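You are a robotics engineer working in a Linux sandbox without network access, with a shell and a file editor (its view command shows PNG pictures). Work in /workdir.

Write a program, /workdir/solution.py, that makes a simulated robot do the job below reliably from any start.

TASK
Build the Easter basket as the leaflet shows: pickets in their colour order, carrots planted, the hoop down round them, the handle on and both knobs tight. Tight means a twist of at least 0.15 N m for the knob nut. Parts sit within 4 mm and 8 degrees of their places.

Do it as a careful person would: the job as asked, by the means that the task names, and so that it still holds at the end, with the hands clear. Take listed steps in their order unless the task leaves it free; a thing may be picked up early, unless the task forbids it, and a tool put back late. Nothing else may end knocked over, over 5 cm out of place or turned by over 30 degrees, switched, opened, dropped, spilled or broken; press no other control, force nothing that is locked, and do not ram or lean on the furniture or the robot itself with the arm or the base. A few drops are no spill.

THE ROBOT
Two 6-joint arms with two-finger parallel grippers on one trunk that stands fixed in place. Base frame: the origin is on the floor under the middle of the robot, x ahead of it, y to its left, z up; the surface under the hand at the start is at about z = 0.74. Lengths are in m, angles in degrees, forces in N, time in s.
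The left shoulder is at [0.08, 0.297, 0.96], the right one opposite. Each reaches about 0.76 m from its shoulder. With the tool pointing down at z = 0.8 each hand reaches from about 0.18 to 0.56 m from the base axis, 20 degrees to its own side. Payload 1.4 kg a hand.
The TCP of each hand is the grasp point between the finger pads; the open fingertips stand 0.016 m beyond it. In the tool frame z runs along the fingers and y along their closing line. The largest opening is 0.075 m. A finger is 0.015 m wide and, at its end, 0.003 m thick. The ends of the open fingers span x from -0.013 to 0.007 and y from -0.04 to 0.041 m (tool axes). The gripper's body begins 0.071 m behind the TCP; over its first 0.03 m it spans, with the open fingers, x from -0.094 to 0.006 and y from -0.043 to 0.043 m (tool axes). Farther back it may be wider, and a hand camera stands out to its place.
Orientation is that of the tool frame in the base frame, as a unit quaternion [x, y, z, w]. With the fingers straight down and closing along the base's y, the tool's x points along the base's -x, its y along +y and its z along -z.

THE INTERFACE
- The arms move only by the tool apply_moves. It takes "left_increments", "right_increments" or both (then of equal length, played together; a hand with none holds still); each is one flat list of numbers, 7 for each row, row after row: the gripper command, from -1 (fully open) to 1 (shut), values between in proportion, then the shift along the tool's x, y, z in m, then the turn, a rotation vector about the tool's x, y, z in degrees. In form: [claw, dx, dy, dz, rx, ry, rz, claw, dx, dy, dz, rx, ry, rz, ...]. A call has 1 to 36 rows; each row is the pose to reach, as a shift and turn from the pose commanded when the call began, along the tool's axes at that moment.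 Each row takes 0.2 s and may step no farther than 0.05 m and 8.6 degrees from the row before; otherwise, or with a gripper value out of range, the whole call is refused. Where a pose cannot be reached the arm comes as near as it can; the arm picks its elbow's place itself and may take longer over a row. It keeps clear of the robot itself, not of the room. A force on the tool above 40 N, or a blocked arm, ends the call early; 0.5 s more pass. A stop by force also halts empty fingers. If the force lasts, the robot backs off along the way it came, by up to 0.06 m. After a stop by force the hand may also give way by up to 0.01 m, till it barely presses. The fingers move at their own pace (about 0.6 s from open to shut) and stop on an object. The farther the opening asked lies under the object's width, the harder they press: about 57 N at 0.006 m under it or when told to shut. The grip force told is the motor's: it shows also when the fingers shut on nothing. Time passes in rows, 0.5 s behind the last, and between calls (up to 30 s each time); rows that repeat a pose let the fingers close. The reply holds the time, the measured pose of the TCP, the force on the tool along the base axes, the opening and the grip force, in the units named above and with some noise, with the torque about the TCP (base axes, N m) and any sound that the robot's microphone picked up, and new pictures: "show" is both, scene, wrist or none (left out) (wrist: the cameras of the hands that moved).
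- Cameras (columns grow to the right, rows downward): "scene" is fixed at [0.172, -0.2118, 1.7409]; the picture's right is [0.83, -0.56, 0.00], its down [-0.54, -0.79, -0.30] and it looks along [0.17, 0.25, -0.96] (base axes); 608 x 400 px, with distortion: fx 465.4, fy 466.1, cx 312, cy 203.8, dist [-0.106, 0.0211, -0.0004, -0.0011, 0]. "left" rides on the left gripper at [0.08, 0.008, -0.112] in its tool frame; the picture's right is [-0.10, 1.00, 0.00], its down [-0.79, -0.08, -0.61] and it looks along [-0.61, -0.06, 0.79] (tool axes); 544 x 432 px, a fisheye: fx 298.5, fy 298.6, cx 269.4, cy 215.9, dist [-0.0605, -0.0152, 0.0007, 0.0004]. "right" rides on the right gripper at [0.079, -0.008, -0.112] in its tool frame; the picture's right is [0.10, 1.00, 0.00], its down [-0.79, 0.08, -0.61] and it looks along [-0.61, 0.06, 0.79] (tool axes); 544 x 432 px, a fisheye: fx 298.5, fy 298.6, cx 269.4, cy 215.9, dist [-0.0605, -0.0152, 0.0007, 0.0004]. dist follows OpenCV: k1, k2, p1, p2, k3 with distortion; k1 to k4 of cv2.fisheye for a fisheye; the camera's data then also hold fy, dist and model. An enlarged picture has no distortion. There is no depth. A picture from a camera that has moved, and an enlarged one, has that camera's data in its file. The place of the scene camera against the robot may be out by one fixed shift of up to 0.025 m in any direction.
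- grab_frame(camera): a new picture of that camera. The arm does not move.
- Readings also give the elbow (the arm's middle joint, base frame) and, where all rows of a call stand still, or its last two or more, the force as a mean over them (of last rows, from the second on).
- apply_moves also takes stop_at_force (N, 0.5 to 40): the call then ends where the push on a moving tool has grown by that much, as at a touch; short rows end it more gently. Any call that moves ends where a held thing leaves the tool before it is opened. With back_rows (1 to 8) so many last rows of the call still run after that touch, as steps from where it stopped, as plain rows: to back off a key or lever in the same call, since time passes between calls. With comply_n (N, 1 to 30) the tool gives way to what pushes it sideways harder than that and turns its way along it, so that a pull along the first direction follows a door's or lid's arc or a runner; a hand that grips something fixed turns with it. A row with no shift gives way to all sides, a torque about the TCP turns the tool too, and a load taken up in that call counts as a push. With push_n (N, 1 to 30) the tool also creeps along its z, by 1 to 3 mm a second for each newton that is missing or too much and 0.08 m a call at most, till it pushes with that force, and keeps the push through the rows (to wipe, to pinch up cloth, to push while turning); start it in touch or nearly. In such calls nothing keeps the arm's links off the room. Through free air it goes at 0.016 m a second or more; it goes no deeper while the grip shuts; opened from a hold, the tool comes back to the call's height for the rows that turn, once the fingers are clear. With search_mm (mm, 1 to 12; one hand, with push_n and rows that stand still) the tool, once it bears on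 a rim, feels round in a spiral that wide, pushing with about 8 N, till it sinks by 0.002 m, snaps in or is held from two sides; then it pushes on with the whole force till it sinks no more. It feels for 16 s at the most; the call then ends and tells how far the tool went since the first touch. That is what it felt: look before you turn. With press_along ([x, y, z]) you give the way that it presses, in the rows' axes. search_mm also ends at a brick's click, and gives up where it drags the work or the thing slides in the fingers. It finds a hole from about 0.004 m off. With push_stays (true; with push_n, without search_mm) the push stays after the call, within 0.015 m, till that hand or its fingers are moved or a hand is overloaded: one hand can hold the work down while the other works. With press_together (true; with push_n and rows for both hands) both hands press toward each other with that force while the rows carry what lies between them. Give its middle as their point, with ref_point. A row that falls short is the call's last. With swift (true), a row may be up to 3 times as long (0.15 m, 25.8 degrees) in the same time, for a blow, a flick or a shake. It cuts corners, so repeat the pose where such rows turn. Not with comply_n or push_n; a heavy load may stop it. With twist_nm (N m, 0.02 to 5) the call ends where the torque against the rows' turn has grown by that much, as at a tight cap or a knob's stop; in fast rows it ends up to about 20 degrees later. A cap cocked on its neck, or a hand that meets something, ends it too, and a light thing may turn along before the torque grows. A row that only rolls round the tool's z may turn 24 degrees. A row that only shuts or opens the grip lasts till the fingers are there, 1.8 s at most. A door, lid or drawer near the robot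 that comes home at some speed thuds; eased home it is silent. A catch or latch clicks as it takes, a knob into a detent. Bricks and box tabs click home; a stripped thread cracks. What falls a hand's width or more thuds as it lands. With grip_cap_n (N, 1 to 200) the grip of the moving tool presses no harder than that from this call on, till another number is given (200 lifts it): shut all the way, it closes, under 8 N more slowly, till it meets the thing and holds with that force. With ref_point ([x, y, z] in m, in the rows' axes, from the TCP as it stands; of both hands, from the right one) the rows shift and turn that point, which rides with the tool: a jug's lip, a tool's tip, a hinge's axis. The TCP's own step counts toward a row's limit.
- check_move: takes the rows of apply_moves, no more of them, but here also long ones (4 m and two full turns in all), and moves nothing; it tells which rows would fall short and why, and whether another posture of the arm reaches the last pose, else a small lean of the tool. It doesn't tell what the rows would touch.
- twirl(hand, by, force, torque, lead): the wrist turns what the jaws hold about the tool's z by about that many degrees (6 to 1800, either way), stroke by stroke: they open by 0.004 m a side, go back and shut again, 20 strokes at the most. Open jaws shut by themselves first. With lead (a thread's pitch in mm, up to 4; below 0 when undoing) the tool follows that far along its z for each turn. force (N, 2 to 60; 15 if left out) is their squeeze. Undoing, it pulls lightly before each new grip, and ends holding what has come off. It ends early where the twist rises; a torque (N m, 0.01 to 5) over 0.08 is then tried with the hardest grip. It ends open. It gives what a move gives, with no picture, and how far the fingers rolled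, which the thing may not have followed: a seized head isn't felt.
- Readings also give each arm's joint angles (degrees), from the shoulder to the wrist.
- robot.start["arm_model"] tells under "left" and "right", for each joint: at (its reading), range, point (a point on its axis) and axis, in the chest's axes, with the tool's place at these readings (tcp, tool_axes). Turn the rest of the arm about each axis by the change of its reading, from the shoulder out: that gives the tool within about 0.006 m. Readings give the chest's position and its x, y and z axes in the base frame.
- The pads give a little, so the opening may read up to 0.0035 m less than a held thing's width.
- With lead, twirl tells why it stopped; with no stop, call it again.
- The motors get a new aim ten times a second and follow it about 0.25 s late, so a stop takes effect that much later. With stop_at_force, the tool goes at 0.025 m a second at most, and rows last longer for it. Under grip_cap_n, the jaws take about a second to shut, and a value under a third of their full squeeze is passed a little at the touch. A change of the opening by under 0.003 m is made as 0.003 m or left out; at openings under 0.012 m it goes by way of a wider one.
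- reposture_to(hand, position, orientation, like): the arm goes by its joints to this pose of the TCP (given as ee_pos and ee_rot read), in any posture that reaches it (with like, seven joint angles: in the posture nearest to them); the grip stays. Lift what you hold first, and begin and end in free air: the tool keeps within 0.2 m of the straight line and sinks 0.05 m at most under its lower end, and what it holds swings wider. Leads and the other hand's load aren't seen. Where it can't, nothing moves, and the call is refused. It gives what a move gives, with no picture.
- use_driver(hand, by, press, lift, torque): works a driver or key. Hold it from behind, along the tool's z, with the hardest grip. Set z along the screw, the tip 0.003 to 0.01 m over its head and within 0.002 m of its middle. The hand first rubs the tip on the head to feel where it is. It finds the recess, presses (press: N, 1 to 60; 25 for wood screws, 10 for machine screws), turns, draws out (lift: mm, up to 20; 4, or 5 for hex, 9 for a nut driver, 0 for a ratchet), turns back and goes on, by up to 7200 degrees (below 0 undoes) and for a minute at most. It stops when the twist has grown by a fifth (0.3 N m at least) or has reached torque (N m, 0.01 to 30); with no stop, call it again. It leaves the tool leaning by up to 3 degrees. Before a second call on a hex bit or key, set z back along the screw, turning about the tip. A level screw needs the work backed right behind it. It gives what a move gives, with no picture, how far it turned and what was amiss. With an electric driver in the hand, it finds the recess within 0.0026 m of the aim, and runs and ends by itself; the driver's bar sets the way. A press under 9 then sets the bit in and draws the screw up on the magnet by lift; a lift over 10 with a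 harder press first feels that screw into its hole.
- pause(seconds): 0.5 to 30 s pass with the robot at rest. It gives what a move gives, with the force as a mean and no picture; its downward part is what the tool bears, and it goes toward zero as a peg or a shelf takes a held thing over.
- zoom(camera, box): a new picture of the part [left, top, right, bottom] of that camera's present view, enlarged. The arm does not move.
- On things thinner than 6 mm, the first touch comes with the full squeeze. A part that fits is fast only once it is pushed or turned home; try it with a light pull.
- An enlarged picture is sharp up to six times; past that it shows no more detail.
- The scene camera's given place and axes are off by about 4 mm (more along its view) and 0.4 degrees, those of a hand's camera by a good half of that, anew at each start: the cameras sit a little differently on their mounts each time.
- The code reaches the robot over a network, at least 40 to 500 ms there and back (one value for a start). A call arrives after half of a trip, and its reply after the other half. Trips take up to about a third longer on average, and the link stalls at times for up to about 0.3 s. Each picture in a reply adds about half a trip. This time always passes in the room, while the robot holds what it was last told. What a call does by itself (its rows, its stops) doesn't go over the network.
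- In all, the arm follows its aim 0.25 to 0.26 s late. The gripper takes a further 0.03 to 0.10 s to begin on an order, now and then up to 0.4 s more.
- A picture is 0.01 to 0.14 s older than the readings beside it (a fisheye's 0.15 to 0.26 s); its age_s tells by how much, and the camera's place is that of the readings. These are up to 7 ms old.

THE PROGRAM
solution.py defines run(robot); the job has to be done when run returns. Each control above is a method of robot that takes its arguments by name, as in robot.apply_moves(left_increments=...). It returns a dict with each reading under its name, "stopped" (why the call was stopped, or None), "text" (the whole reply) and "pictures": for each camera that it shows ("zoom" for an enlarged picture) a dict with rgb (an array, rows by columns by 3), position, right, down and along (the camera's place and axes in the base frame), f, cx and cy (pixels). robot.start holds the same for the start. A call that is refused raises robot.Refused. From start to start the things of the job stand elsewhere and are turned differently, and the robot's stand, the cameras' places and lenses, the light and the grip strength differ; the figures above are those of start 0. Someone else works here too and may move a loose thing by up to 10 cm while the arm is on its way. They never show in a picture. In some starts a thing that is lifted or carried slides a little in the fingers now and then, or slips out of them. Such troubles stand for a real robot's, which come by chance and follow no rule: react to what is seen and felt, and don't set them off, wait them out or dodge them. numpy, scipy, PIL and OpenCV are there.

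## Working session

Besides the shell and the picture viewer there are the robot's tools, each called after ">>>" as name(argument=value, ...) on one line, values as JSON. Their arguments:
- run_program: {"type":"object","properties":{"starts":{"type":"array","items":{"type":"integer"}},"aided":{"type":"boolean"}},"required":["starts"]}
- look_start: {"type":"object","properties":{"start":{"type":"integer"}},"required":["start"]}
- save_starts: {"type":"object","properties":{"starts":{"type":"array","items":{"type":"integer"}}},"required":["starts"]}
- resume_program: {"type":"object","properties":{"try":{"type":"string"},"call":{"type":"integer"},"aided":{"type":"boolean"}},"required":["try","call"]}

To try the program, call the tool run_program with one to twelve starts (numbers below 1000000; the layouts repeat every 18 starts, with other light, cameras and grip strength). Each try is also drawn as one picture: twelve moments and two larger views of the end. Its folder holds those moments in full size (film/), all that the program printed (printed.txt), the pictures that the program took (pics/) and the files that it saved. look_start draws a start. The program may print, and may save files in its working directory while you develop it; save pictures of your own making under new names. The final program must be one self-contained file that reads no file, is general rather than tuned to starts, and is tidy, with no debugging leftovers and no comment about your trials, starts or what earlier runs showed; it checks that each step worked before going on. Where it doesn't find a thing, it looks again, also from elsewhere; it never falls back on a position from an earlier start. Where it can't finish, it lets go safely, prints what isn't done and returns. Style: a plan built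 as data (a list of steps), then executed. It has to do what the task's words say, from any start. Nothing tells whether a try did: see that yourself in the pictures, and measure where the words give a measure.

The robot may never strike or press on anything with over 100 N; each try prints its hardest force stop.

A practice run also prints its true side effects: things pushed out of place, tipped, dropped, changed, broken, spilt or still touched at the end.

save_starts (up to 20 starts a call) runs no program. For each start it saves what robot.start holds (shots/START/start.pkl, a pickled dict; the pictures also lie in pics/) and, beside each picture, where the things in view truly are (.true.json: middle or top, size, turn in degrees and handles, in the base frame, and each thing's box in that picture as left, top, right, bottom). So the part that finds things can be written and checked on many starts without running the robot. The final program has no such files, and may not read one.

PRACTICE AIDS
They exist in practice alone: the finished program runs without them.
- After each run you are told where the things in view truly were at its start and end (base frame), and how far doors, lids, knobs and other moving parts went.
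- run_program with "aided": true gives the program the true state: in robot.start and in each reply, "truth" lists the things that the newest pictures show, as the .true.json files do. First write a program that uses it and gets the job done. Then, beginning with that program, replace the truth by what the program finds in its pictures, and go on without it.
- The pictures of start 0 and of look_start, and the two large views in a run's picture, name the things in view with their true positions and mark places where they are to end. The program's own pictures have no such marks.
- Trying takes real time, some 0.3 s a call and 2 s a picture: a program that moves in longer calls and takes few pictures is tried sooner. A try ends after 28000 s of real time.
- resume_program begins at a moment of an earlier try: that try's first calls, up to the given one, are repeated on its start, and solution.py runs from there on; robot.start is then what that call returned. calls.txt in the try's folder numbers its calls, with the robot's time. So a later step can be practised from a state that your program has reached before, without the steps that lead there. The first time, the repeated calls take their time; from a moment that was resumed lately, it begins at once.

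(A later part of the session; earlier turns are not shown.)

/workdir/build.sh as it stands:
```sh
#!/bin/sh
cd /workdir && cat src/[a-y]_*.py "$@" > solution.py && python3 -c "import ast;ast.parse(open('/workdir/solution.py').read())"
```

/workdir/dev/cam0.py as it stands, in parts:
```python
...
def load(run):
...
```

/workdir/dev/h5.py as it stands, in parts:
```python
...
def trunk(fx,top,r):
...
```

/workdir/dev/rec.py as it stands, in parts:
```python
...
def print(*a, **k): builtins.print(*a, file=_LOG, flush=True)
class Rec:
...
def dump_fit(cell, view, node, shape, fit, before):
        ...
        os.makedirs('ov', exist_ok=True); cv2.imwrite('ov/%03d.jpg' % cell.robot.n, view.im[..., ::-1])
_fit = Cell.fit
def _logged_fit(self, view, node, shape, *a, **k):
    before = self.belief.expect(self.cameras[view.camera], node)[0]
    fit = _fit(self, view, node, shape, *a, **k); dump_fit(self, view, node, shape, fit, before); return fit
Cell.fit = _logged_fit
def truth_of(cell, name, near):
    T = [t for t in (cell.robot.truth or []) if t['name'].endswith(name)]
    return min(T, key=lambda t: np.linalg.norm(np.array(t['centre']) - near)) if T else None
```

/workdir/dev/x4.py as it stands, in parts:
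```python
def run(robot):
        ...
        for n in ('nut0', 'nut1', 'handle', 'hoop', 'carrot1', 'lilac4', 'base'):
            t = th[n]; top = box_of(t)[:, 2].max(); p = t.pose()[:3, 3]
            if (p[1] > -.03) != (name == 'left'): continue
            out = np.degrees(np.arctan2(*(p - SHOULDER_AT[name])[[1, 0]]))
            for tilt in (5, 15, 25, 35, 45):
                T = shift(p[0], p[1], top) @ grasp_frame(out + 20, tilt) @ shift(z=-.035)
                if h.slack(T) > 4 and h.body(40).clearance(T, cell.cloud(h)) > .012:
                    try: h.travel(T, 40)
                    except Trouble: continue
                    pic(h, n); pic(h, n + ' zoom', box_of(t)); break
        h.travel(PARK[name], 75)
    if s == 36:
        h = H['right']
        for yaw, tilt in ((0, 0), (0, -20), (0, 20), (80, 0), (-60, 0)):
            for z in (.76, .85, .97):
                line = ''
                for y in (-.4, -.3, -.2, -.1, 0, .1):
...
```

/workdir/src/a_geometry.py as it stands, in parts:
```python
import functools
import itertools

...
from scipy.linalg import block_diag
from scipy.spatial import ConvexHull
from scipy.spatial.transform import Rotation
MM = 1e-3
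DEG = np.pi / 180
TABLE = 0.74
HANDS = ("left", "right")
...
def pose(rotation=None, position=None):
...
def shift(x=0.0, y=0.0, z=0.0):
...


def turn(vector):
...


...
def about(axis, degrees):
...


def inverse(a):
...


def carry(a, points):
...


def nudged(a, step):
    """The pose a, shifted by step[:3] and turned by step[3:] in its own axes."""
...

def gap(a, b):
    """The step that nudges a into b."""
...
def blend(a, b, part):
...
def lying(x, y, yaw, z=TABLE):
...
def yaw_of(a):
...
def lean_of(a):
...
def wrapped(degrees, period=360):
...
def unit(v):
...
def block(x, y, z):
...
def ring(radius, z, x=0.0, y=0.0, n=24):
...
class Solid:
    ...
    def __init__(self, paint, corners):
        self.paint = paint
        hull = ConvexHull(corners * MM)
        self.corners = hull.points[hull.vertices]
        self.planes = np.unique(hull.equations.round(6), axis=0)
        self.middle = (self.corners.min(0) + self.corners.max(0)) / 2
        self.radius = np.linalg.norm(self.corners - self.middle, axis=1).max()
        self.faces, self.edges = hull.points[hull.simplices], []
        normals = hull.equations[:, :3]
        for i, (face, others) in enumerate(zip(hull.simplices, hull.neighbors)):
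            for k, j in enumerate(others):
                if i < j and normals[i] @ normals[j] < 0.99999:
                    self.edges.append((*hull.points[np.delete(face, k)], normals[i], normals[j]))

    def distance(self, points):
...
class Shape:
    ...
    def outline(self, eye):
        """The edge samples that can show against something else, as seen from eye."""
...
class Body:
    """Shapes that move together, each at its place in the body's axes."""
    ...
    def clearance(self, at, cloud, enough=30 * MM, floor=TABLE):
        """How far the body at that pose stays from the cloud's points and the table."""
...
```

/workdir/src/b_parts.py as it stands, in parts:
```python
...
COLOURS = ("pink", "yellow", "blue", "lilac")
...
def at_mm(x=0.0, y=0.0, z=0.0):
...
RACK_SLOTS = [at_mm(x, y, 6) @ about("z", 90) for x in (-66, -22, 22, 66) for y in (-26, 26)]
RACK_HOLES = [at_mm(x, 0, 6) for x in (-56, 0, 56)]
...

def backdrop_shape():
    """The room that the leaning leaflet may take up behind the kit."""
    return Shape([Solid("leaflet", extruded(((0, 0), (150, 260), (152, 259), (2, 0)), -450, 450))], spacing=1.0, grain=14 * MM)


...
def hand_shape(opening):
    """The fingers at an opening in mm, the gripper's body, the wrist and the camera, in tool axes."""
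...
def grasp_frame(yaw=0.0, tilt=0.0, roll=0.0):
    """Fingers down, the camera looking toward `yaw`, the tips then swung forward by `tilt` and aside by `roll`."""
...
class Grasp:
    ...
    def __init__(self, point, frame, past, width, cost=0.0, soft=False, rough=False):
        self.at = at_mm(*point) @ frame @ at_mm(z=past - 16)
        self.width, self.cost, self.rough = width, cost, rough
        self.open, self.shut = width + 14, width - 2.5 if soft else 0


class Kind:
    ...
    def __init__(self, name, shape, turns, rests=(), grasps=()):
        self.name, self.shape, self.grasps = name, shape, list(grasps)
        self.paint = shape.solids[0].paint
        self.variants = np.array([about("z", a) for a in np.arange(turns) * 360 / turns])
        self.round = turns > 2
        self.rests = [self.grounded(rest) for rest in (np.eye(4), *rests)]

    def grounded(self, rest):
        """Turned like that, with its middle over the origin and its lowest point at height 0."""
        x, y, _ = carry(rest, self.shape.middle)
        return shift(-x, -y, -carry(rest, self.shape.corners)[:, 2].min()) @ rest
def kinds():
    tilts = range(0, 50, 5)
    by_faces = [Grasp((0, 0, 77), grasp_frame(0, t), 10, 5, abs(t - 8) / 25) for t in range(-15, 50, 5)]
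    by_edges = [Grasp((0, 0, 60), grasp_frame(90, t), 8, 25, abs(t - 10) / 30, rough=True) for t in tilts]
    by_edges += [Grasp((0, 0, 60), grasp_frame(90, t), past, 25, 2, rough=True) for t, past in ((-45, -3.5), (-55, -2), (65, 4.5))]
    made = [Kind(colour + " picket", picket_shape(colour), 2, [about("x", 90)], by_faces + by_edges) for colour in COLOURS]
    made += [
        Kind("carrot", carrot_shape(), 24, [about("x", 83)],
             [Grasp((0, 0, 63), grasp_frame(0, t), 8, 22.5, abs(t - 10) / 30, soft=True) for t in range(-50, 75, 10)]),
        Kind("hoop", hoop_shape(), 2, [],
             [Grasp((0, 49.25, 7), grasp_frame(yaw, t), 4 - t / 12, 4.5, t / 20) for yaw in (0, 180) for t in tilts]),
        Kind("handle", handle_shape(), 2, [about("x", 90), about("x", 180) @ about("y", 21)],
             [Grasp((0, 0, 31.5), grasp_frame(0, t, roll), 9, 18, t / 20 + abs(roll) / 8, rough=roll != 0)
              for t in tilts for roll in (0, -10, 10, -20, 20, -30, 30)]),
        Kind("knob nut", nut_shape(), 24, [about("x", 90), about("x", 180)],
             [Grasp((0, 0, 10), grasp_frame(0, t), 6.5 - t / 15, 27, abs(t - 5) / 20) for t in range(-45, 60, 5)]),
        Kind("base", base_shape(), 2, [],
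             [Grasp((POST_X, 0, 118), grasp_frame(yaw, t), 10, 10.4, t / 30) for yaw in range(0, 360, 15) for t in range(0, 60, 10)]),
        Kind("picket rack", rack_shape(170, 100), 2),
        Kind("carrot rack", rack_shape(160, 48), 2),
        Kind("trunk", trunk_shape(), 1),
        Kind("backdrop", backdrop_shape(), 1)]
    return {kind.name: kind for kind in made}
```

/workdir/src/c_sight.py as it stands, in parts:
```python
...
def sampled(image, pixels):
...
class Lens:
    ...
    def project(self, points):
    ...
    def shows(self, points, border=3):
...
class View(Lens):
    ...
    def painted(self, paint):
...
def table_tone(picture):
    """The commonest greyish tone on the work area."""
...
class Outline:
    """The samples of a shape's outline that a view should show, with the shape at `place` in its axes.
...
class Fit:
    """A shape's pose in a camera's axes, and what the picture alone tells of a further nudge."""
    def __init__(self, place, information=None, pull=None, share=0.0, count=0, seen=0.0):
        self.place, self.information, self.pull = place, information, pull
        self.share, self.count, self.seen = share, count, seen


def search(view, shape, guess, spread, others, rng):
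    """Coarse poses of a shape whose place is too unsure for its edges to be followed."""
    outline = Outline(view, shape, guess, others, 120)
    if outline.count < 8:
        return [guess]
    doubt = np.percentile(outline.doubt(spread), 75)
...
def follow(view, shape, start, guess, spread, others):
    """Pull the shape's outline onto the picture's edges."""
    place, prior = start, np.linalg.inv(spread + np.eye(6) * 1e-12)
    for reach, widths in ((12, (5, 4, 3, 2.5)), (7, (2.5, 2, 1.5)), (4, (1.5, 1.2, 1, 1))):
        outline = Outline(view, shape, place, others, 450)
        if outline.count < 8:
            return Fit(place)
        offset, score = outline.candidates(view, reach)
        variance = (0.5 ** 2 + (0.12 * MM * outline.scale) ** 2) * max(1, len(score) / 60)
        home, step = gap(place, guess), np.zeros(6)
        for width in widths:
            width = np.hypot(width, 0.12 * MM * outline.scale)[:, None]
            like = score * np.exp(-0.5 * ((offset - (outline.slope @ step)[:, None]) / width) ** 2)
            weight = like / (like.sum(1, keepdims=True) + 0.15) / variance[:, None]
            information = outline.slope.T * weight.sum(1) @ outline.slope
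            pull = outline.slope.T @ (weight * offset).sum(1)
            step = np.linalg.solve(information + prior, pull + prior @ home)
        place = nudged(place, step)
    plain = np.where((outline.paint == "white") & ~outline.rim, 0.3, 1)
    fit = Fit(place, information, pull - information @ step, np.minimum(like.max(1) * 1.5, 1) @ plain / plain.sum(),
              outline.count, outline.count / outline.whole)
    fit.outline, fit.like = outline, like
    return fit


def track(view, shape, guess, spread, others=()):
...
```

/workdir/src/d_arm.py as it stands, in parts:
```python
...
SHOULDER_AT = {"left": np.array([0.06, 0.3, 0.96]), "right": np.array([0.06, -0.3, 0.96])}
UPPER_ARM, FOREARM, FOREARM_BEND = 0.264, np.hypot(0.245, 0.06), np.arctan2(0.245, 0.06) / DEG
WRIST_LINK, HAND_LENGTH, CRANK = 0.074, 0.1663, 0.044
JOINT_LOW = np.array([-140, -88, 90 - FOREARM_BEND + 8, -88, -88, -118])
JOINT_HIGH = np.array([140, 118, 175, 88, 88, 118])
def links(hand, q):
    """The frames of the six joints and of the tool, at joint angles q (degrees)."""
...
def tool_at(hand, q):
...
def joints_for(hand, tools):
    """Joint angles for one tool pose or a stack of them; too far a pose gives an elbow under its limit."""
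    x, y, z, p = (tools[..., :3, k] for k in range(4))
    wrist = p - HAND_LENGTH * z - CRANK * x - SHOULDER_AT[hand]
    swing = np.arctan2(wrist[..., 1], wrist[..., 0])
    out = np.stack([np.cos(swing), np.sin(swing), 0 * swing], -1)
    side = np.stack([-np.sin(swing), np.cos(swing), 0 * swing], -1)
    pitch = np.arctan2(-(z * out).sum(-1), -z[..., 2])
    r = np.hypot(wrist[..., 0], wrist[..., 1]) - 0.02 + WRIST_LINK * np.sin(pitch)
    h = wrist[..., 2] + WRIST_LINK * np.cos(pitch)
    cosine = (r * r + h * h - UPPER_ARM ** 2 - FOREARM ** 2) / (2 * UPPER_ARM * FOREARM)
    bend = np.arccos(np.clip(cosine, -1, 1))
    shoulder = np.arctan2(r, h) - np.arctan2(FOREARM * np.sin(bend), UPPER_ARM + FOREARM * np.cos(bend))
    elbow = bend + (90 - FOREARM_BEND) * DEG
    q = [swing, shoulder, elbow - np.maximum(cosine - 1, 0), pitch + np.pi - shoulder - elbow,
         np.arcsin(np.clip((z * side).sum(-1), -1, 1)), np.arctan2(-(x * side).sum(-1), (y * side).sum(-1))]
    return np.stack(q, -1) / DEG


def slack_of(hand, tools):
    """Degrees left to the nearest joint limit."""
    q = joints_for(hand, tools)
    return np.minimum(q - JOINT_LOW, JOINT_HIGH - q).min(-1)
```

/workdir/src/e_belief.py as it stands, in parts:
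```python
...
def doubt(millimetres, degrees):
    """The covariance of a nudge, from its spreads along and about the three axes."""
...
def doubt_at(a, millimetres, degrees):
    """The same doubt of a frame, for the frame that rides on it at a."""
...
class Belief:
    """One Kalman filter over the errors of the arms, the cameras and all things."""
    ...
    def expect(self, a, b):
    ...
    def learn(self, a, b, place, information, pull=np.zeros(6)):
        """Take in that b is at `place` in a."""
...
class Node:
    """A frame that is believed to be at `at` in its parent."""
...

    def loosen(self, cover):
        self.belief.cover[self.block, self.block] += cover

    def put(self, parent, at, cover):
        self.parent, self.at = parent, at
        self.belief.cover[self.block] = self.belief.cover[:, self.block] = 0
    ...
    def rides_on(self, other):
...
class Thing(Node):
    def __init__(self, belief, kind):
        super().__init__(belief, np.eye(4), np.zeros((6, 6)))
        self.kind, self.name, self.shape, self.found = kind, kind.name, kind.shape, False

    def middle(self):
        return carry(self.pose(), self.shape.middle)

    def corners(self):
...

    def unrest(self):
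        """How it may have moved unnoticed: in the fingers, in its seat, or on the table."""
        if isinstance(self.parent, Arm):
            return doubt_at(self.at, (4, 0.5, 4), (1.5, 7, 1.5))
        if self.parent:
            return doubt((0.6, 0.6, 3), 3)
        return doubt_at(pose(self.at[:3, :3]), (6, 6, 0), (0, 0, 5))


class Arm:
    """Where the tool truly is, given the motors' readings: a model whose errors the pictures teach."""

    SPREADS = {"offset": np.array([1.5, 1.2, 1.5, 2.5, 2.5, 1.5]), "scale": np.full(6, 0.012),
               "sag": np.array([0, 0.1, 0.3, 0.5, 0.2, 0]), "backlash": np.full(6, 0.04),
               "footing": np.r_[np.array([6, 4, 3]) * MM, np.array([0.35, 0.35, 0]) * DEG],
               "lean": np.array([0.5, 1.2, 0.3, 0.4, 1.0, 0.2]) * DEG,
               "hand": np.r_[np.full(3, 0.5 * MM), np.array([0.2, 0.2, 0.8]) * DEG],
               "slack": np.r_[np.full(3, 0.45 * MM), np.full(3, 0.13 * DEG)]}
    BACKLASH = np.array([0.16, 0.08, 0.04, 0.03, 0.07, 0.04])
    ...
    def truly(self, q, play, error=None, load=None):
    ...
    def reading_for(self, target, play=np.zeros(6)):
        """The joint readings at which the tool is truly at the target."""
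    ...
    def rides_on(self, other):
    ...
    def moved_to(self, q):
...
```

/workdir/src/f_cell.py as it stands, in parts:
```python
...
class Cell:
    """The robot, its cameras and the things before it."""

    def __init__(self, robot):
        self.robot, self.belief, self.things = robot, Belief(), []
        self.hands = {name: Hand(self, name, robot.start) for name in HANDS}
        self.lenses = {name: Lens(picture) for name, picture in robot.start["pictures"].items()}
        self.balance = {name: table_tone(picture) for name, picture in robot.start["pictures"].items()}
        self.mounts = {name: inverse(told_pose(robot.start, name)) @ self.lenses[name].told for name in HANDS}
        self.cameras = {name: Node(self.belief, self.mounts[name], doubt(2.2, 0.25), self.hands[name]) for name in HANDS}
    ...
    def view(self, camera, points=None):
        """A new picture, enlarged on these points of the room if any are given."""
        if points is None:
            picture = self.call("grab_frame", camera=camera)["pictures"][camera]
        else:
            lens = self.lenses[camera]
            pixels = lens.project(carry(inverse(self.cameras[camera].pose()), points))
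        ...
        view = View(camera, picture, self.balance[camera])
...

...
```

```bash
cd /workdir && git init -q 2>/dev/null; python3 - <<'EOF'
s=open('src/d_arm.py').read()
a=s.index("def slack_of")
s=s[:a]+'''def slack_of(q):
    """Degrees left to the nearest joint limit; toward the stretched elbow, 2 mm of reach count as a degree."""
    bend = (q[..., 2] - 90 + FOREARM_BEND) * DEG
    stretch = np.where(bend > 0, 1 - np.cos(bend), bend) * UPPER_ARM * FOREARM / (UPPER_ARM + FOREARM)
    return np.minimum(np.minimum(q - JOINT_LOW, JOINT_HIGH - q).min(-1), stretch / (2 * MM) - 0.6)
'''
s=s.replace("JOINT_LOW = np.array([-140, -88, 90 - FOREARM_BEND + 8, -88, -88, -118])","JOINT_LOW = np.array([-140, -88, -180, -88, -88, -118])")
s=s.replace("too far a pose gives an elbow under its limit","too far a pose gives an overstretched elbow")
open('src/d_arm.py','w').write(s)
s=open('src/e_belief.py').read()
s=s.replace('''    def middle(self):''','''    def loosen(self, cover):
        free = np.r_[np.ones(5), not self.kind.round]
        super().loosen(cover * free * free[:, None])

    def middle(self):''')
open('src/e_belief.py','w').write(s)
s=open('src/b_parts.py').read()
s=s.replace("((-45, -3.5), (-55, -2), (65, 4.5))]","((-90, 1.5), (-55, -2), (-45, -3.5), (65, 0.5), (90, 1.5))]")
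open('src/b_parts.py','w').write(s)
s=open('src/c_sight.py').read()
s=s.replace('''        self.share, self.count, self.seen = share, count, seen
''','''        self.share, self.count, self.seen = share, count, seen

    def surprise(self, expected, spread, looser):
        """How much less the picture disagrees with the expected pose once that is doubted more (chi squared)."""
        pull = self.pull - self.information @ gap(self.place, expected)
        tight, loose = (pull @ c @ np.linalg.solve(self.information @ c + np.eye(6), pull) for c in (spread, spread + looser))
        return loose - tight
''')
s=s.replace("""            return Fit(place)
""","""            return Fit(place, count=outline.count)
""")
s+='''

# ---------------------------------------------------------------- searching the table

GRID = 4 * MM
AREA = np.stack(np.meshgrid(np.arange(0.12, 0.78, GRID), np.arange(-0.52, 0.46, GRID), indexing="ij"), -1)


def cell_of(points):
    """The indices into AREA of these points."""
    index = np.rint((points[..., :2] - AREA[0, 0]) / GRID).astype(int)
    return tuple(np.clip(index[..., k], 0, AREA.shape[k] - 1) for k in (0, 1))


def stencil(kind, rest):
    """Points on a resting thing's paint and points just round it, with the weight of each."""
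    rng, skin = np.random.default_rng(0), kind.shape.skin
    on = carry(rest, skin[np.min([s.distance(skin) for s in kind.shape.solids if s.paint == kind.paint], 0) < 0.1 * MM])
    round_it = rng.uniform(on.min(0) - 12 * MM, on.max(0) + 12 * MM, (1500, 3))
    round_it[:, 2] = np.median(on[:, 2])
    apart = cKDTree(on[:, :2]).query(round_it[:, :2])[0]
    on, round_it = rng.permutation(on)[:70], round_it[(apart > 7 * MM) & (apart < 12 * MM)][:50]
    return np.vstack([on, round_it]), np.r_[np.full(len(on), 1 / len(on)), np.full(len(round_it), -1 / len(round_it))]


def likely_poses(view, camera, kind, rests, allowed, count=4):
    """Where in the allowed part of AREA the paint in a view best suits a thing that lies in one of these ways."""
    mask, back, margin = cv2.GaussianBlur(view.painted(kind.paint), (0, 0), 1.2), inverse(camera), 32

    @functools.lru_cache(maxsize=None)
    def layer(level):
        points = carry(back, np.dstack([AREA, np.full(allowed.shape, TABLE + level * GRID)]))
        return np.pad(sampled(mask, view.project(points)) * view.shows(points), margin)

    best, poses, which = np.zeros(allowed.shape, np.float32), [], np.zeros(allowed.shape, int)
    for rest in rests:
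        points, weights = stencil(kind, rest)
        period = 360 / len(kind.variants) if abs(rest[2, 2]) > 0.999 else 360
        for yaw in np.arange(0, period, 6 * MM / np.linalg.norm(points[:, :2], axis=1).max() / DEG):
            score = np.zeros_like(best)
            for (i, j, level), weight in zip(np.rint(carry(about("z", yaw), points) / GRID).astype(int), weights):
                score += float(weight) * layer(level)[margin + i:, margin + j:][:best.shape[0], :best.shape[1]]
            which[score > best], best = len(poses), np.maximum(best, score)
            poses.append(about("z", yaw) @ rest)
    best, found = best * allowed, []
    while len(found) < count and best.max() > 0.3:
        peak = np.unravel_index(best.argmax(), best.shape)
        found.append(shift(*AREA[peak], TABLE) @ poses[which[peak]])
        best[np.linalg.norm(AREA - AREA[peak], axis=-1) < 20 * MM] = 0
    return found
'''
open('src/c_sight.py','w').write(s)
s=open('src/a_geometry.py').read()
s=s.replace("from scipy.spatial import ConvexHull","from scipy.optimize import linear_sum_assignment\nfrom scipy.spatial import ConvexHull, cKDTree")
open('src/a_geometry.py','w').write(s)
EOF
rm src/f_cell.py; cat > src/f_hand.py <<'EOF'


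# ---------------------------------------------------------------- moving

class Trouble(Exception):
    """A step did not go as meant; it may be tried again."""


def told_pose(reply, hand):
    return pose(Rotation.from_quat(reply[hand + "_ee_rot"]).as_matrix(), reply[hand + "_ee_pos"])


class Hand(Arm):
    """An arm with its gripper, led so that the friction of its joints is made up for."""

    FRICTION = np.array([0.27, 0.75, 0.45, 0.55, 0.48, 0.4])

    def __init__(self, cell, name, reply):
        super().__init__(cell.belief, name, joints_for(name, told_pose(reply, name)))
        self.cell, self.aim, self.opening = cell, told_pose(reply, name), 75.0
        self.lead = np.array([-self.FRICTION, self.FRICTION]) + (0, -0.05, -0.15, 0, 0, 0)
        self.side = 1 if name == "left" else -1
        self.grasp = None
        self.read(reply)

    def read(self, reply):
        self.moved_to(joints_for(self.name, told_pose(reply, self.name)))
        self.width, self.squeeze = reply[self.name + "_width"] / MM, reply[self.name + "_grip_force"]
        self.force, self.moment = np.array(reply[self.name + "_force"]), np.array(reply[self.name + "_moment"])

    def held(self):
        return next((t for t in self.cell.things if t.parent is self), None)

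    def body(self, opening=None):
        parts = [(hand_shape(round(self.width if opening is None else opening)), np.eye(4))]
        return Body(parts + [(t.shape, inverse(self.pose()) @ t.pose()) for t in self.cell.things if t.rides_on(self)])

    def slack(self, tools):
        """Degrees left to the nearest joint limit at these true poses."""
        offset, footing = self.error.reshape(-1, 6)[[0, 4]] * self.spread[[0, 4]]
        return slack_of(joints_for(self.name, shift(*-footing[:3]) @ tools) - offset)

    def room(self, body, tool, cloud, enough=30 * MM, floor=TABLE):
        """How far the hand at that pose, and the end of its forearm, stay from the cloud and the table."""
        frames = links(self.name, joints_for(self.name, tool))
        forearm = np.linspace(frames[3][:3, 3], frames[2][:3, 3], 6)[:3]
        near = cloud[cloud[:, 2] > forearm[:, 2].min() - 40 * MM - enough]
        apart = np.linalg.norm(near[:, None] - forearm, axis=-1).min(initial=1.0)
        return min(body.clearance(tool, cloud, enough, floor), apart - 40 * MM)

    def aims(self, path):
        """The commands that bring the joints through these readings, and the way each joint goes last."""
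        rest, way, aims = self.q.copy(), np.zeros(6), []
        for q in path:
            moves = abs(q - rest) > 0.025
            way, rest = np.where(moves, np.sign(q - rest), way), np.where(moves, q, rest)
            aims.append(tool_at(self.name, rest + self.lead.mean(0) + way * (self.lead[1] - self.lead[0]) / 2))
        return aims, way

    def send(self, aims, opening=None, **options):
        """Command these poses, one row each."""
        todo, self.opening = list(aims), self.opening if opening is None else opening
        while todo:
            rows, last = [], np.zeros(6)
            while todo and len(rows) < 36 * 7 and np.linalg.norm(last[3:]) < 130 * DEG:
                step = gap(self.aim, todo[0])
                size = max(np.linalg.norm((step - last)[:3]) / 0.048, np.linalg.norm((step - last)[3:]) / (8.3 * DEG), 1)
                last = last + (step - last) / size
                todo = todo[size == 1:]
                rows += [1 - self.opening / 37.5, *last[:3], *last[3:] / DEG]
            reply = self.cell.call("apply_moves", **{self.name + "_increments": [float(v) for v in rows]}, **options)
            self.aim = nudged(self.aim, last)
            behind = np.linalg.norm(gap(self.aim, tool_at(self.name, self.q)).reshape(2, 3), axis=1)
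            if reply["stopped"] or "short" in reply["text"] or (behind > (30 * MM, 8 * DEG)).any():
                self.begin_anew()
                raise Trouble(f"the {self.name} arm stopped: {reply['stopped'] or 'it fell short'}")

    def begin_anew(self):
        """Make the present pose the commanded one."""
        self.aim = tool_at(self.name, self.q)
        turned = Rotation.from_matrix(self.aim[:3, :3]).as_quat()
        try:
            self.cell.call("reposture_to", hand=self.name, position=self.aim[:3, 3].tolist(), orientation=turned.tolist())
        except self.cell.robot.Refused:
            pass

    def follow(self, path, opening=None, free=False, **options):
        """Go through these joint readings; in free air, learn from what is missing at the end."""
        if slack_of(np.array(path)).min() < min(-2, slack_of(self.q) - 0.5):
            raise Trouble("out of reach")
        (aims, way), moved = self.aims(path), abs(path[-1] - self.q) > 0.5
        self.send(aims, opening, **options)
        if free:
            self.lead += np.clip(path[-1] - self.q, -0.4, 0.4) * moved * np.where([way < 0, way > 0], 0.3, 0.1)

    def line(self, target, stride):
        """Joint readings along a straight line to a true pose, that far apart."""
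        start = self.pose()
        step = gap(start, target)
        n = int(max(np.linalg.norm(step[:3]), np.linalg.norm(step[3:]) * 0.15) / stride) + 1
        play = np.clip(self.play + (self.reading_for(target, self.play) - self.q) / 0.15, -1, 1)
        return [self.reading_for(blend(start, target, k / n), play) for k in range(1, n + 1)]

    def glide(self, target, stride=6 * MM, free=False, **options):
        self.follow(self.line(target, stride), free=free, **options)

    def grip(self, opening, **options):
        self.send([self.aim], opening, **options)

    def ease(self):
        """Stop pressing on whatever is touched."""
        self.follow([self.q])

    def raised(self, tool, height):
        """That much higher, with the fingers swung outward or inward as far as the reach asks."""
        out = unit((tool[:3, 3] - SHOULDER_AT[self.name]) * (1, 1, 0))
        tools = np.array([pose(turn(np.cross(out, (0, 0, a * DEG))) @ tool[:3, :3], tool[:3, 3] + (0, 0, height))
                          for a in sorted(range(-30, 70, 2), key=abs)])
        slack = self.slack(tools)
        return tools[np.argmax(slack >= min(3, slack.max()))]

    def detours(self, target):
        """Lists of poses by which the hand might get to the target, the plainest first."""
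        start, rng = self.pose(), np.random.default_rng(0)
        ends = sorted((start[2, 3], target[2, 3]))
        yield [target]
        for top in (ends[0] + 0.03, ends[0] + 0.06, *(ends[1] + np.array([0.02, 0.04, 0.07, 0.1, 0.13, 0.16, 0.2]))):
            up, down = ([self.raised(end, h) for h in np.linspace(0, top - end[2, 3], int((top - end[2, 3]) / 0.03) + 2)[1:]]
                        if top > end[2, 3] else [] for end in (start, target))
            yield up + down[::-1] + [target]
        for _ in range(150):
            up, down = ([self.raised(shift(*aside * part) @ end, rise * part) for part in (0.3, 1)]
                        for end, aside, rise in zip((start, target), rng.normal(size=(2, 2)) * 0.04, rng.uniform(0.03, 0.2, 2)))
            yield up + down[::-1] + [target]

    def route(self, target, opening=None):
        """Joint readings, one to a row, of a way to the target that keeps clear of everything."""
        body, cloud = self.body(max(self.width, opening or 0)), self.cell.cloud(self)
        ends = [(end[:3, 3], self.room(body, end, cloud)) for end in (self.pose(), target)]
        swing = max(0.12, np.linalg.norm(body.corners[body.corners[:, 2] > -0.05], axis=1).max())

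        def rows(vias):
            path, here = [], self.q
            for via in vias:
                there, part = self.reading_for(via), 0.0
                if slack_of(there) < -1.5:
                    return None
                sweep = np.linalg.norm(gap(tool_at(self.name, here), tool_at(self.name, there)).reshape(2, 3), axis=1) @ (1, swing)
                while part < 1:
                    tool = self.truly(here + (there - here) * part, self.play)
                    room = self.room(body, tool, cloud, 50 * MM)
                    if room < min(14 * MM, *(min(0.7 * c, c) - MM + 0.15 * np.linalg.norm(tool[:3, 3] - p) for p, c in ends)):
                        return None
                    part = min(1, part + min(max(0.8 * room, 6 * MM) / (sweep + 1e-6), 7 / (abs(there - here).max() + 1e-6)))
                    path.append(here + (there - here) * part)
                here = there
            return path

        path = next(filter(None, map(rows, self.detours(target))), None)
        if path is None:
            raise Trouble("no free way")
        return path

    def travel(self, target, opening=None):
        path = self.route(target, opening)
        self.follow(path + path[-1:], opening, free=True)

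    def park(self):
        rest = shift(0.25, 0.45 * self.side, 1.0) @ grasp_frame(30 * self.side)
        if np.linalg.norm(gap(self.pose(), rest)[:3]) > 0.05:
            self.travel(rest)
EOF
cat > src/g_cell.py <<'EOF'


# ---------------------------------------------------------------- looking

class Cell:
    """The robot, its cameras and the things before it."""

    def __init__(self, robot):
        self.robot, self.belief, self.things, self.kinds = robot, Belief(), [], kinds()
        self.hands = {name: Hand(self, name, robot.start) for name in HANDS}
        self.lenses = {name: Lens(picture) for name, picture in robot.start["pictures"].items()}
        self.balance = {name: table_tone(picture) for name, picture in robot.start["pictures"].items()}
        self.mounts = {name: inverse(told_pose(robot.start, name)) @ self.lenses[name].told for name in HANDS}
        self.cameras = {name: Node(self.belief, self.mounts[name], doubt(2.2, 0.25), self.hands[name]) for name in HANDS}
        self.cameras["scene"] = Node(self.belief, self.lenses["scene"].told, doubt(15, 0.5))
        self.trunk, self.backdrop = self.add("trunk"), self.add("backdrop")
        self.trunk.found, self.ground = True, np.zeros((0, 2))

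    def add(self, kind):
        self.things.append(Thing(self.belief, self.kinds[kind]))
        return self.things[-1]

    def call(self, method, **arguments):
        try:
            reply = getattr(self.robot, method)(**arguments)
        except self.robot.Refused as refusal:
            raise Trouble(f"{method} was refused: {refusal}") from None
        for name, hand in self.hands.items():
            if name + "_force" in reply:
                hand.read(reply)
        return reply

    def cloud(self, hand, without=None):
        """Surface points of all that stands in this hand's way, less a thing and what rides on it."""
        parts = [carry(t.pose(), t.shape.skin) for t in self.things
                 if t.found and not t.rides_on(hand) and t is not without and not t.rides_on(without)]
        parts += [carry(other.pose(), hand_shape(round(other.width)).skin) for other in self.hands.values() if other is not hand]
        return np.vstack(parts)

    def note_ground(self, *things):
        """Where a part of the kit has stood is free table; the leaflet stands behind all of that."""
        self.ground = np.vstack([self.ground] + [t.corners()[:, :2] for t in things])
        self.backdrop.at, self.backdrop.found = shift(self.ground[:, 0].max() + 18 * MM, 0, TABLE), True

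    def view(self, camera, points=None):
        """A new picture, enlarged on these points of the room if any are given."""
        if points is None:
            picture = self.call("grab_frame", camera=camera)["pictures"][camera]
        else:
            lens = self.lenses[camera]
            pixels = lens.project(carry(inverse(self.cameras[camera].pose()), points))
            half = np.clip(np.ptp(pixels, axis=0).max() / 2 + 10, 46, 150)
            middle = np.clip((pixels.min(0) + pixels.max(0)) / 2, half, lens.size - half)
            picture = self.call("zoom", camera=camera, box=[int(v) for v in (*middle - half, *middle + half)])["pictures"]["zoom"]
        view = View(camera, picture, self.balance[camera])
        if camera in self.hands:
            self.hands[camera].moved_to(joints_for(camera, view.told @ inverse(self.mounts[camera])))
        return view

    def screens(self, camera, node):
        """The things that may hide a node from a camera at that pose."""
        return [(t.shape, inverse(node.pose() if t.rides_on(node) else camera) @ t.pose(), t.rides_on(node))
                for t in self.things if (t.found or t.rides_on(node)) and t not in (node, self.backdrop)]

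    def fit(self, view, node, shape, spread):
        camera = self.cameras[view.camera].pose()
        hands = [(hand_shape(round(h.width)), inverse(camera) @ h.pose(), False) for h in self.hands.values() if h is not node]
        return track(view, shape, inverse(camera) @ node.pose(), spread + doubt(0.15, 0.1), self.screens(camera, node) + hands)

    def accept(self, view, node, fit):
        soften = np.linalg.inv(np.eye(6) + fit.information @ doubt(0.08, 0.06))
        self.belief.learn(self.cameras[view.camera], node, fit.place, soften @ fit.information, soften @ fit.pull)

    def measure(self, view, thing):
        """Learn a thing's pose from a view. False if it is not about where it is believed, None if it is out of sight."""
        expected, spread = self.belief.expect(self.cameras[view.camera], thing)
        fit = self.fit(view, thing, thing.shape, spread)
        if fit.count < 15 or fit.seen < 0.1 or np.trace(spread[:3, :3]) > (thing.shape.size / 2) ** 2:
            return None
        if fit.share < 0.85:
            wider = self.fit(view, thing, thing.shape, spread + thing.unrest())
            fit = wider if wider.share > fit.share + 0.06 and wider.count > 0.6 * fit.count else fit
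        if fit.share < 0.68:
            return False
        if fit.surprise(expected, spread + doubt(0.15, 0.1), thing.unrest()) > 14:
            thing.loosen(thing.unrest())
        self.accept(view, thing, fit)
        return True

    def measure_fingers(self, view):
        hand = self.hands[view.camera]
        fit = self.fit(view, hand, hand_shape(round(hand.width)), self.belief.expect(self.cameras[view.camera], hand)[1])
        if fit.share > 0.7:
            self.accept(view, hand, fit)

    def overlaps(self, thing):
        """Whether the thing is believed to be where another one is."""
        body = Body([(thing.shape, np.eye(4))])
        others = [carry(t.pose(), t.shape.skin) for t in self.things
                  if t.found and t not in (thing, self.backdrop, self.trunk, thing.parent) and not t.rides_on(thing)]
        twins = [t for t in self.things if t.found and t is not thing and t.kind is thing.kind]
        return (any(np.linalg.norm(t.middle() - thing.middle()) < 12 * MM for t in twins)
                or bool(others) and body.clearance(thing.pose(), np.vstack(others), floor=0) < -6 * MM)

    def spot(self, view, thing, allowed, rests):
        """Look for a thing all over a view."""
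        camera, best = self.cameras[view.camera], (0.74, None, None)
        for guess in likely_poses(view, camera.pose(), thing.kind, rests, allowed):
            thing.put(None, guess, np.zeros((6, 6)))
            fit = self.fit(view, thing, thing.shape, doubt_at(pose(guess[:3, :3]), (4, 4, 6), (1.5, 1.5, 4)))
            merit = fit.share * min(1, 0.5 + fit.seen)
            if fit.count >= 25 and merit > best[0] and not self.overlaps(thing):
                best = merit, guess, fit
        _, guess, fit = best
        if fit is not None:
            thing.put(None, guess, doubt_at(pose(guess[:3, :3]), (60, 60, 0.2), (0.05, 0.05, 30)))
            thing.found = fit.surprise(*self.belief.expect(camera, thing), doubt(100, 30)) < 30
        if thing.found:
            self.accept(view, thing, fit)
        return thing.found
EOF
python3 - <<'EOF'
s=open('/workdir/src/a_geometry.py').read()
s=s.replace("""        self.middle = (self.corners.min(0) + self.corners.max(0)) / 2

    @staticmethod""","""        self.middle = (self.corners.min(0) + self.corners.max(0)) / 2
        self.size = np.linalg.norm(np.ptp(self.corners, axis=0))

    @staticmethod""")
open('/workdir/src/a_geometry.py','w').write(s)
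s=open('/workdir/src/f_hand.py').read()
s=s.replace("except self.cell.robot.Refused:","except Trouble:")
open('/workdir/src/f_hand.py','w').write(s)
EOF
```

```text
(no output)
```

```bash
cd /workdir && python3 - <<'EOF'
s=open('src/b_parts.py').read()
s=s.replace("""        self.open, self.shut = width + 14, width - 2.5 if soft else 0
""","""        self.open, self.shut, self.approach = width + 14, width - 2.5 if soft else 0, 35.0
""")
s=s.replace("""        self.rests = [self.grounded(rest) for rest in (np.eye(4), *rests)]
""","""        self.rests = [self.grounded(rest) for rest in (np.eye(4), *rests)]
        for grasp in self.grasps:
            x, y, z = carry(inverse(grasp.at), shape.skin).T / MM
            grasp.approach = max(grasp.approach, 30 - z[(abs(x + 3) < 12) & (abs(y) < 20)].min())
""")
open('src/b_parts.py','w').write(s)
EOF
cat > src/h_plan.py <<'EOF'


# ---------------------------------------------------------------- choosing hands, grasps and stops on the way

class Seat:
    """A pose in a host (None: the room) to which a thing is lowered.

    `levels` are the heights above it (mm) at which the thing passes an edge, `release` the one at which it is let go,
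    `marks` the points of the thing to watch meanwhile.
    """

    def __init__(self, host, at, levels=(), release=0.0, marks=((0, 0, 0),)):
        self.host, self.at, self.levels, self.release, self.marks = host, at, levels, release, marks
        self.hover = max(levels, default=0) + 16

    def pose(self):
        return self.host.pose() @ self.at if self.host else self.at

    def miss(self, thing):
        """How far the thing is off: sideways and upward in mm, and its lean and turn in degrees."""
        off = inverse(self.pose()) @ thing.pose()
        turned = wrapped(yaw_of(off), 360 / len(thing.kind.variants)) * (not thing.kind.round)
        return np.array([np.linalg.norm(off[:2, 3]) / MM, off[2, 3] / MM, lean_of(off), turned])


HAND_CORNERS = np.array([(x, y * s, z, 1000) for s in (-1, 1) for x, y, z in (
    (6, 16, 16), (-3, 16, 16), (-21, 18, -4), (-96, 43, -47), (6, 43, -60), (104, 24, -114), (-82, 27, -205))]).T * MM


def reach_costs(hand, seats, grasps, variants, margin=2.5):
    """How ill each grasp suits the arm at each seat, in each of the thing's equal turns; infinite if not at all."""
    poses = np.array([at_mm(z=seat.release) @ seat.pose() for seat in seats])
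    tools = poses[:, None, None] @ (variants @ np.array([g.at for g in grasps])[:, None])
    above = np.array([at_mm(z=seat.hover - seat.release) for seat in seats])[:, None, None] @ tools
    behind = tools @ np.array([at_mm(z=-g.approach) for g in grasps])[:, None]
    slack = np.min([hand.slack(t) for t in (tools, above, behind)], 0)
    cost = np.array([g.cost for g in grasps])[:, None] + 2.5 * np.exp(-np.maximum(slack, 0) / 6)
    return np.where((slack > margin) & ((tools[..., 2, :] @ HAND_CORNERS).min(-1) > TABLE - 0.5 * MM), cost, np.inf)


def crowding(cell, hand, thing, seat, grasp, variant, cloud):
    """How ill a grasp suits the surroundings of a seat: how near it comes to them, and how much they hide."""
    place = at_mm(z=seat.release) @ seat.pose()
    riders = [carry(place @ inverse(thing.pose()) @ t.pose(), t.shape.skin) for t in cell.things if t.rides_on(thing)]
    cloud, body, tool = np.vstack([cloud, *riders]), open_hand(round(grasp.open)), place @ variant @ grasp.at
    room = 10 * MM
    for near in (tool, tool @ at_mm(z=-grasp.approach / 2), tool @ at_mm(z=-grasp.approach),
                 *(at_mm(z=h) @ tool for h in np.arange(seat.hover - seat.release, 0, -20))):
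        room = min(room, hand.room(body, near, cloud, 10 * MM, floor=0))
        if room < 1.5 * MM:
            return np.inf
    camera = at_mm(z=8) @ tool @ cell.mounts[hand.name]
    screens = [screen for screen in cell.screens(camera, thing) if not screen[2]]
    outline = Outline(cell.lenses[hand.name], thing.shape, inverse(camera) @ at_mm(z=8) @ place, screens, 1)
    return 4 * (1 - room / (10 * MM)) ** 2 + 6 * max(0.85 - outline.count / max(outline.whole, 1), 0)


@functools.lru_cache(maxsize=None)
def open_hand(opening):
    return Body([(hand_shape(opening), np.eye(4))])


def plan_moves(cell, thing, goal, stops):
    """The cheapest way to get a thing to its goal: its cost, and (seat, hand, grasp, variant) for each take and put."""
    hands, grasps, variants = list(cell.hands.values()), list(thing.kind.grasps), thing.kind.variants
    seats = [Seat(None, thing.pose(), [thing.depth()]), goal, *stops]
    costs = np.stack([reach_costs(hand, seats, grasps, variants) for hand in hands], 1)
    if thing.parent in hands:
        grasps.append(copy.copy(thing.parent.grasp))
        grasps[-1].at, grasps[-1].cost = inverse(thing.at), 0.0
        held = [reach_costs(hand, seats, grasps[-1:], variants, 0 if hand is thing.parent else np.inf) for hand in hands]
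        costs = np.concatenate([costs, np.stack(held, 1)], 2)
        costs[0] = np.inf
        costs[0, hands.index(thing.parent), -1, 0] = 0
    costs[1] += np.array([3.0 * g.rough for g in grasps])[:, None]
    checked, clouds = costs == 0, [cell.cloud(hand, thing) for hand in hands]
    for _ in range(600):
        best = costs.min(-1).reshape(len(seats), -1)
        to_go = np.where(np.arange(len(seats)) == 1, 0, np.inf)
        for _ in range(4):
            holding = (best + to_go[:, None]).min(0)
            to_go[2:] = (best[2:] + holding).min(1) + 7
        total, here, moves = (best[0] + holding).min(), 0, []
        if not np.isfinite(total):
            break
        while here != 1 and len(moves) < 10:
            way = (best[here] + holding).argmin()
            there = (best[:, way] + to_go).argmin()
            moves += [(s, *divmod(way, len(grasps))) for s in (here, there)]
            here = there
        moves = [(*move, costs[move].argmin()) for move in moves]
        if all(checked[move] for move in moves):
            return total, [(seats[s], hands[h], grasps[g], variants[v]) for s, h, g, v in moves]
        for s, h, g, v in {move for move in moves if not checked[move]}:
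            costs[s, h, g, v] += crowding(cell, hands[h], thing, seats[s], grasps[g], variants[v], clouds[h]) - 0.2
            checked[s, h, g, v] = True
    return np.inf, []


def table_room(cell, without=(), taken=()):
    """For each cell of AREA, how far it is from the things, from outlines that are taken, and from unknown table."""
    def filled(points):
        image = np.zeros(AREA.shape[:2], np.uint8)
        return cv2.fillConvexPoly(image, cv2.convexHull(np.stack(cell_of(points)[::-1], -1).astype(np.int32)), 1)

    free = cv2.dilate(filled(cell.ground), np.ones((9, 9), np.uint8))
    standing = [t for t in cell.things if t.found and t.kind.paint not in ("trunk", "leaflet") and t.parent is None]
    for points in [t.corners() for t in standing if t not in without] + list(taken):
        free[filled(points) > 0] = 0
    return cv2.distanceTransform(free, cv2.DIST_L2, 5) * GRID


def resting_places(room, kind, rest, stride, turns):
    """Poses all over the table in which a thing could rest, and the room that each leaves round it."""
    footprint = np.unique(np.rint(carry(rest, kind.shape.skin)[:, :2] / (2 * GRID)), axis=0) * 2 * GRID
    spots = AREA[::stride, ::stride][room[::stride, ::stride] > 0]
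    poses = [lying(x, y, yaw) @ rest for yaw in turns for x, y in spots]
    left = [room[cell_of(spots[:, None] + footprint @ about("z", yaw)[:2, :2].T)].min(1) for yaw in turns]
    return np.array(poses), np.concatenate(left)
EOF
cat > src/i_job.py <<'EOF'


# ---------------------------------------------------------------- the work

class Lost(Trouble):
    """A thing is not where it was believed to be."""

    def __init__(self, thing):
        super().__init__(f"the {thing.name} is not where it was")
        thing.found = False


SEATED = doubt((0.4, 0.4, 0.4), (1.5, 1.5, 1.0))
LOOKOUTS = ((0.30, 0.23, 0, -5), (0.30, 0.04, -15, -5), (0.42, 0.12, -10, 12))
SPARE_LOOKOUTS = ((0.36, 0.30, -60, 10), (0.34, -0.02, 30, 10), (0.45, 0.2, -90, 20), (0.27, 0.12, -70, 0))
KIT_AREA = (abs(AREA - (0.42, -0.04)) < (0.29, 0.42)).all(-1)


class Finder:
    """Finds the things of the kit, at first and whenever one has got away."""

    def __init__(self, robot):
        self.cell = cell = Cell(robot)
        self.hands = list(cell.hands.values())
        self.loose = [cell.add(kind) for kind in ("base", "picket rack", "carrot rack", "hoop", "handle", "knob nut", "knob nut")]
        self.base, self.picket_rack, self.carrot_rack = self.loose[:3]
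        self.pickets = [cell.add(colour + " picket") for colour in COLOURS * 2]
        self.carrots = [cell.add("carrot") for _ in RACK_HOLES]
        self.rack_slots = [Seat(self.picket_rack, at, [12.7]) for at in RACK_SLOTS]
        self.rack_holes = [Seat(self.carrot_rack, at, [12.7]) for at in RACK_HOLES]
        for thing, seat in zip(self.pickets + self.carrots, self.rack_slots + self.rack_holes):
            self.settle(thing, seat)

    @staticmethod
    def settle(thing, seat, variant=np.eye(4)):
        thing.put(seat.host, seat.at @ variant, SEATED)
        thing.seat = seat

    def rise(self, hand):
        """Straight up, till the hand and what it holds are above the whole kit."""
        low = carry(hand.pose(), hand.body().corners)[:, 2].min()
        for height in np.diff(np.linspace(0, max(TABLE + 0.2 - low, 0), 3)):
            if height > 5 * MM:
                hand.glide(hand.raised(hand.pose(), height), 12 * MM)

    def scene_views(self, middles, size):
        for hand in self.hands:
            self.rise(hand)
            hand.park()
        for middle in middles:
            yield self.cell.view("scene", np.r_[middle[:2], TABLE] + ring(size / 2, 0))

    def lookout_views(self, lookouts, hands):
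        for hand in hands:
            for x, y, yaw, tilt in lookouts:
                tool = shift(x, y * hand.side, 0.97) @ grasp_frame(yaw * hand.side, tilt)
                try:
                    hand.travel(hand.raised(tool, 0.07 * bool(hand.held())), None if hand.held() else 75)
                except Trouble:
                    continue
                yield self.wide_view(hand)
            hand.park()

    def wide_view(self, hand):
        view = self.cell.view(hand.name)
        if not hand.held():
            self.cell.measure_fingers(view)
        return view

    def colours_in(self, view):
        """How much of each colour a view shows at the top of each picket in the rack."""
        back = inverse(self.cell.cameras[view.camera].pose())
        tops = np.array([carry(back @ seat.pose(), block((-6, 0, 6), (0,), (68, 74, 80)) * MM) for seat in self.rack_slots])
        return np.array([(sampled(view.painted(c), view.project(tops)) * view.shows(tops)).mean(1) for c in COLOURS * 2])

    def survey(self):
        """Find everything, and let both arms learn their errors from it."""
        cell, colours = self.cell, np.zeros((8, 8))
        views = itertools.chain(self.scene_views([(0.42, y) for y in (0.15, -0.03, -0.21)], 0.5),
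                                self.lookout_views(LOOKOUTS + SPARE_LOOKOUTS[:0], self.hands[::-1]), [None],
                                self.lookout_views(SPARE_LOOKOUTS, self.hands))
        for view in views:
            order = linear_sum_assignment(-colours)[1]
            if view is None and all(t.found for t in self.loose) and colours[range(8), order].min() > 0.7:
                break
            for thing in sorted(self.loose, key=lambda t: not t.found) if view else ():
                if thing.found:
                    cell.measure(view, thing)
                elif cell.spot(view, thing, KIT_AREA, thing.kind.rests[:1]):
                    for rider in cell.things:
                        rider.found |= rider.rides_on(thing)
            if view and self.picket_rack.found:
                colours += self.colours_in(view)
        for hand in self.hands:
            hand.park()
        missing = [t.name for t in self.loose if not t.found]
        if missing:
            raise Trouble("not found: " + ", ".join(missing))
        for picket, slot in zip(self.pickets, order):
            self.settle(picket, self.rack_slots[slot])
        cell.note_ground(*self.loose)
EOF
python3 - <<'EOF'
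s=open('/workdir/src/e_belief.py').read()
s=s.replace("""        self.kind, self.name, self.shape, self.found = kind, kind.name, kind.shape, False
""","""        self.kind, self.name, self.shape = kind, kind.name, kind.shape
        self.found, self.seat = False, None
""")
s=s.replace('''    def unrest(self):''','''    def depth(self):
        """How far (mm) it must be lifted to be out of its seat."""
        return max(self.seat.levels, default=0) - self.seat.miss(self)[1] if self.seat else 0.0

    def unrest(self):''')
open('/workdir/src/e_belief.py','w').write(s)
s=open('/workdir/src/a_geometry.py').read()
s=s.replace("import functools\n","import copy\nimport functools\n")
open('/workdir/src/a_geometry.py','w').write(s)
s=open('/workdir/dev/rec.py').read()
a=s.index("_fit = Cell.fit"); b=s.index("def truth_of")
s=s[:a]+'''_fit = Cell.fit
def _logged_fit(self, view, node, shape, *a, **k):
    before = self.belief.expect(self.cameras[view.camera], node)[0]
    fit = _fit(self, view, node, shape, *a, **k)
    if fit.count >= 15 and (node not in self.hands.values() or fit.share < .7): dump_fit(self, view, node, shape, fit, before)
    return fit
Cell.fit = _logged_fit
def true_things(s):
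    T = {}
    for f in glob.glob(f'/workdir/shots/{s % 18}/pics/*.true.json'):
        for t in json.load(open(f))['things']: T[t['name'], tuple(t['centre'])] = t
    return list(T.values())
def start_no(): return int(os.getcwd().split('start')[-1])
def compare(cell, s):
    T = true_things(s); out = []
    for t in cell.things:
        c = [np.array(u['centre']) for u in T if u['name'].endswith(t.name)]
        if c: out.append((t.name, round(min(np.linalg.norm(t.middle() - u) for u in c) / MM, 1) if t.found else None))
    return out
'''
open('/workdir/dev/rec.py','w').write(s)
EOF
cat > dev/y1.py <<'EOF'
def run(robot):
    f = Finder(Rec(robot)); t = time.time()
    try: f.survey()
    except Trouble as e: builtins.print(e)
    c = compare(f.cell, start_no()); print(c)
    builtins.print('calls', f.cell.robot.n, 'real %.0f busy %.0f' % (time.time() - t, f.cell.robot.busy), 'worst', sorted(c, key=lambda x: -(x[1] or 999))[:3])
EOF
./build.sh dev/rec.py dev/y1.py
```

```text
(no output)
```

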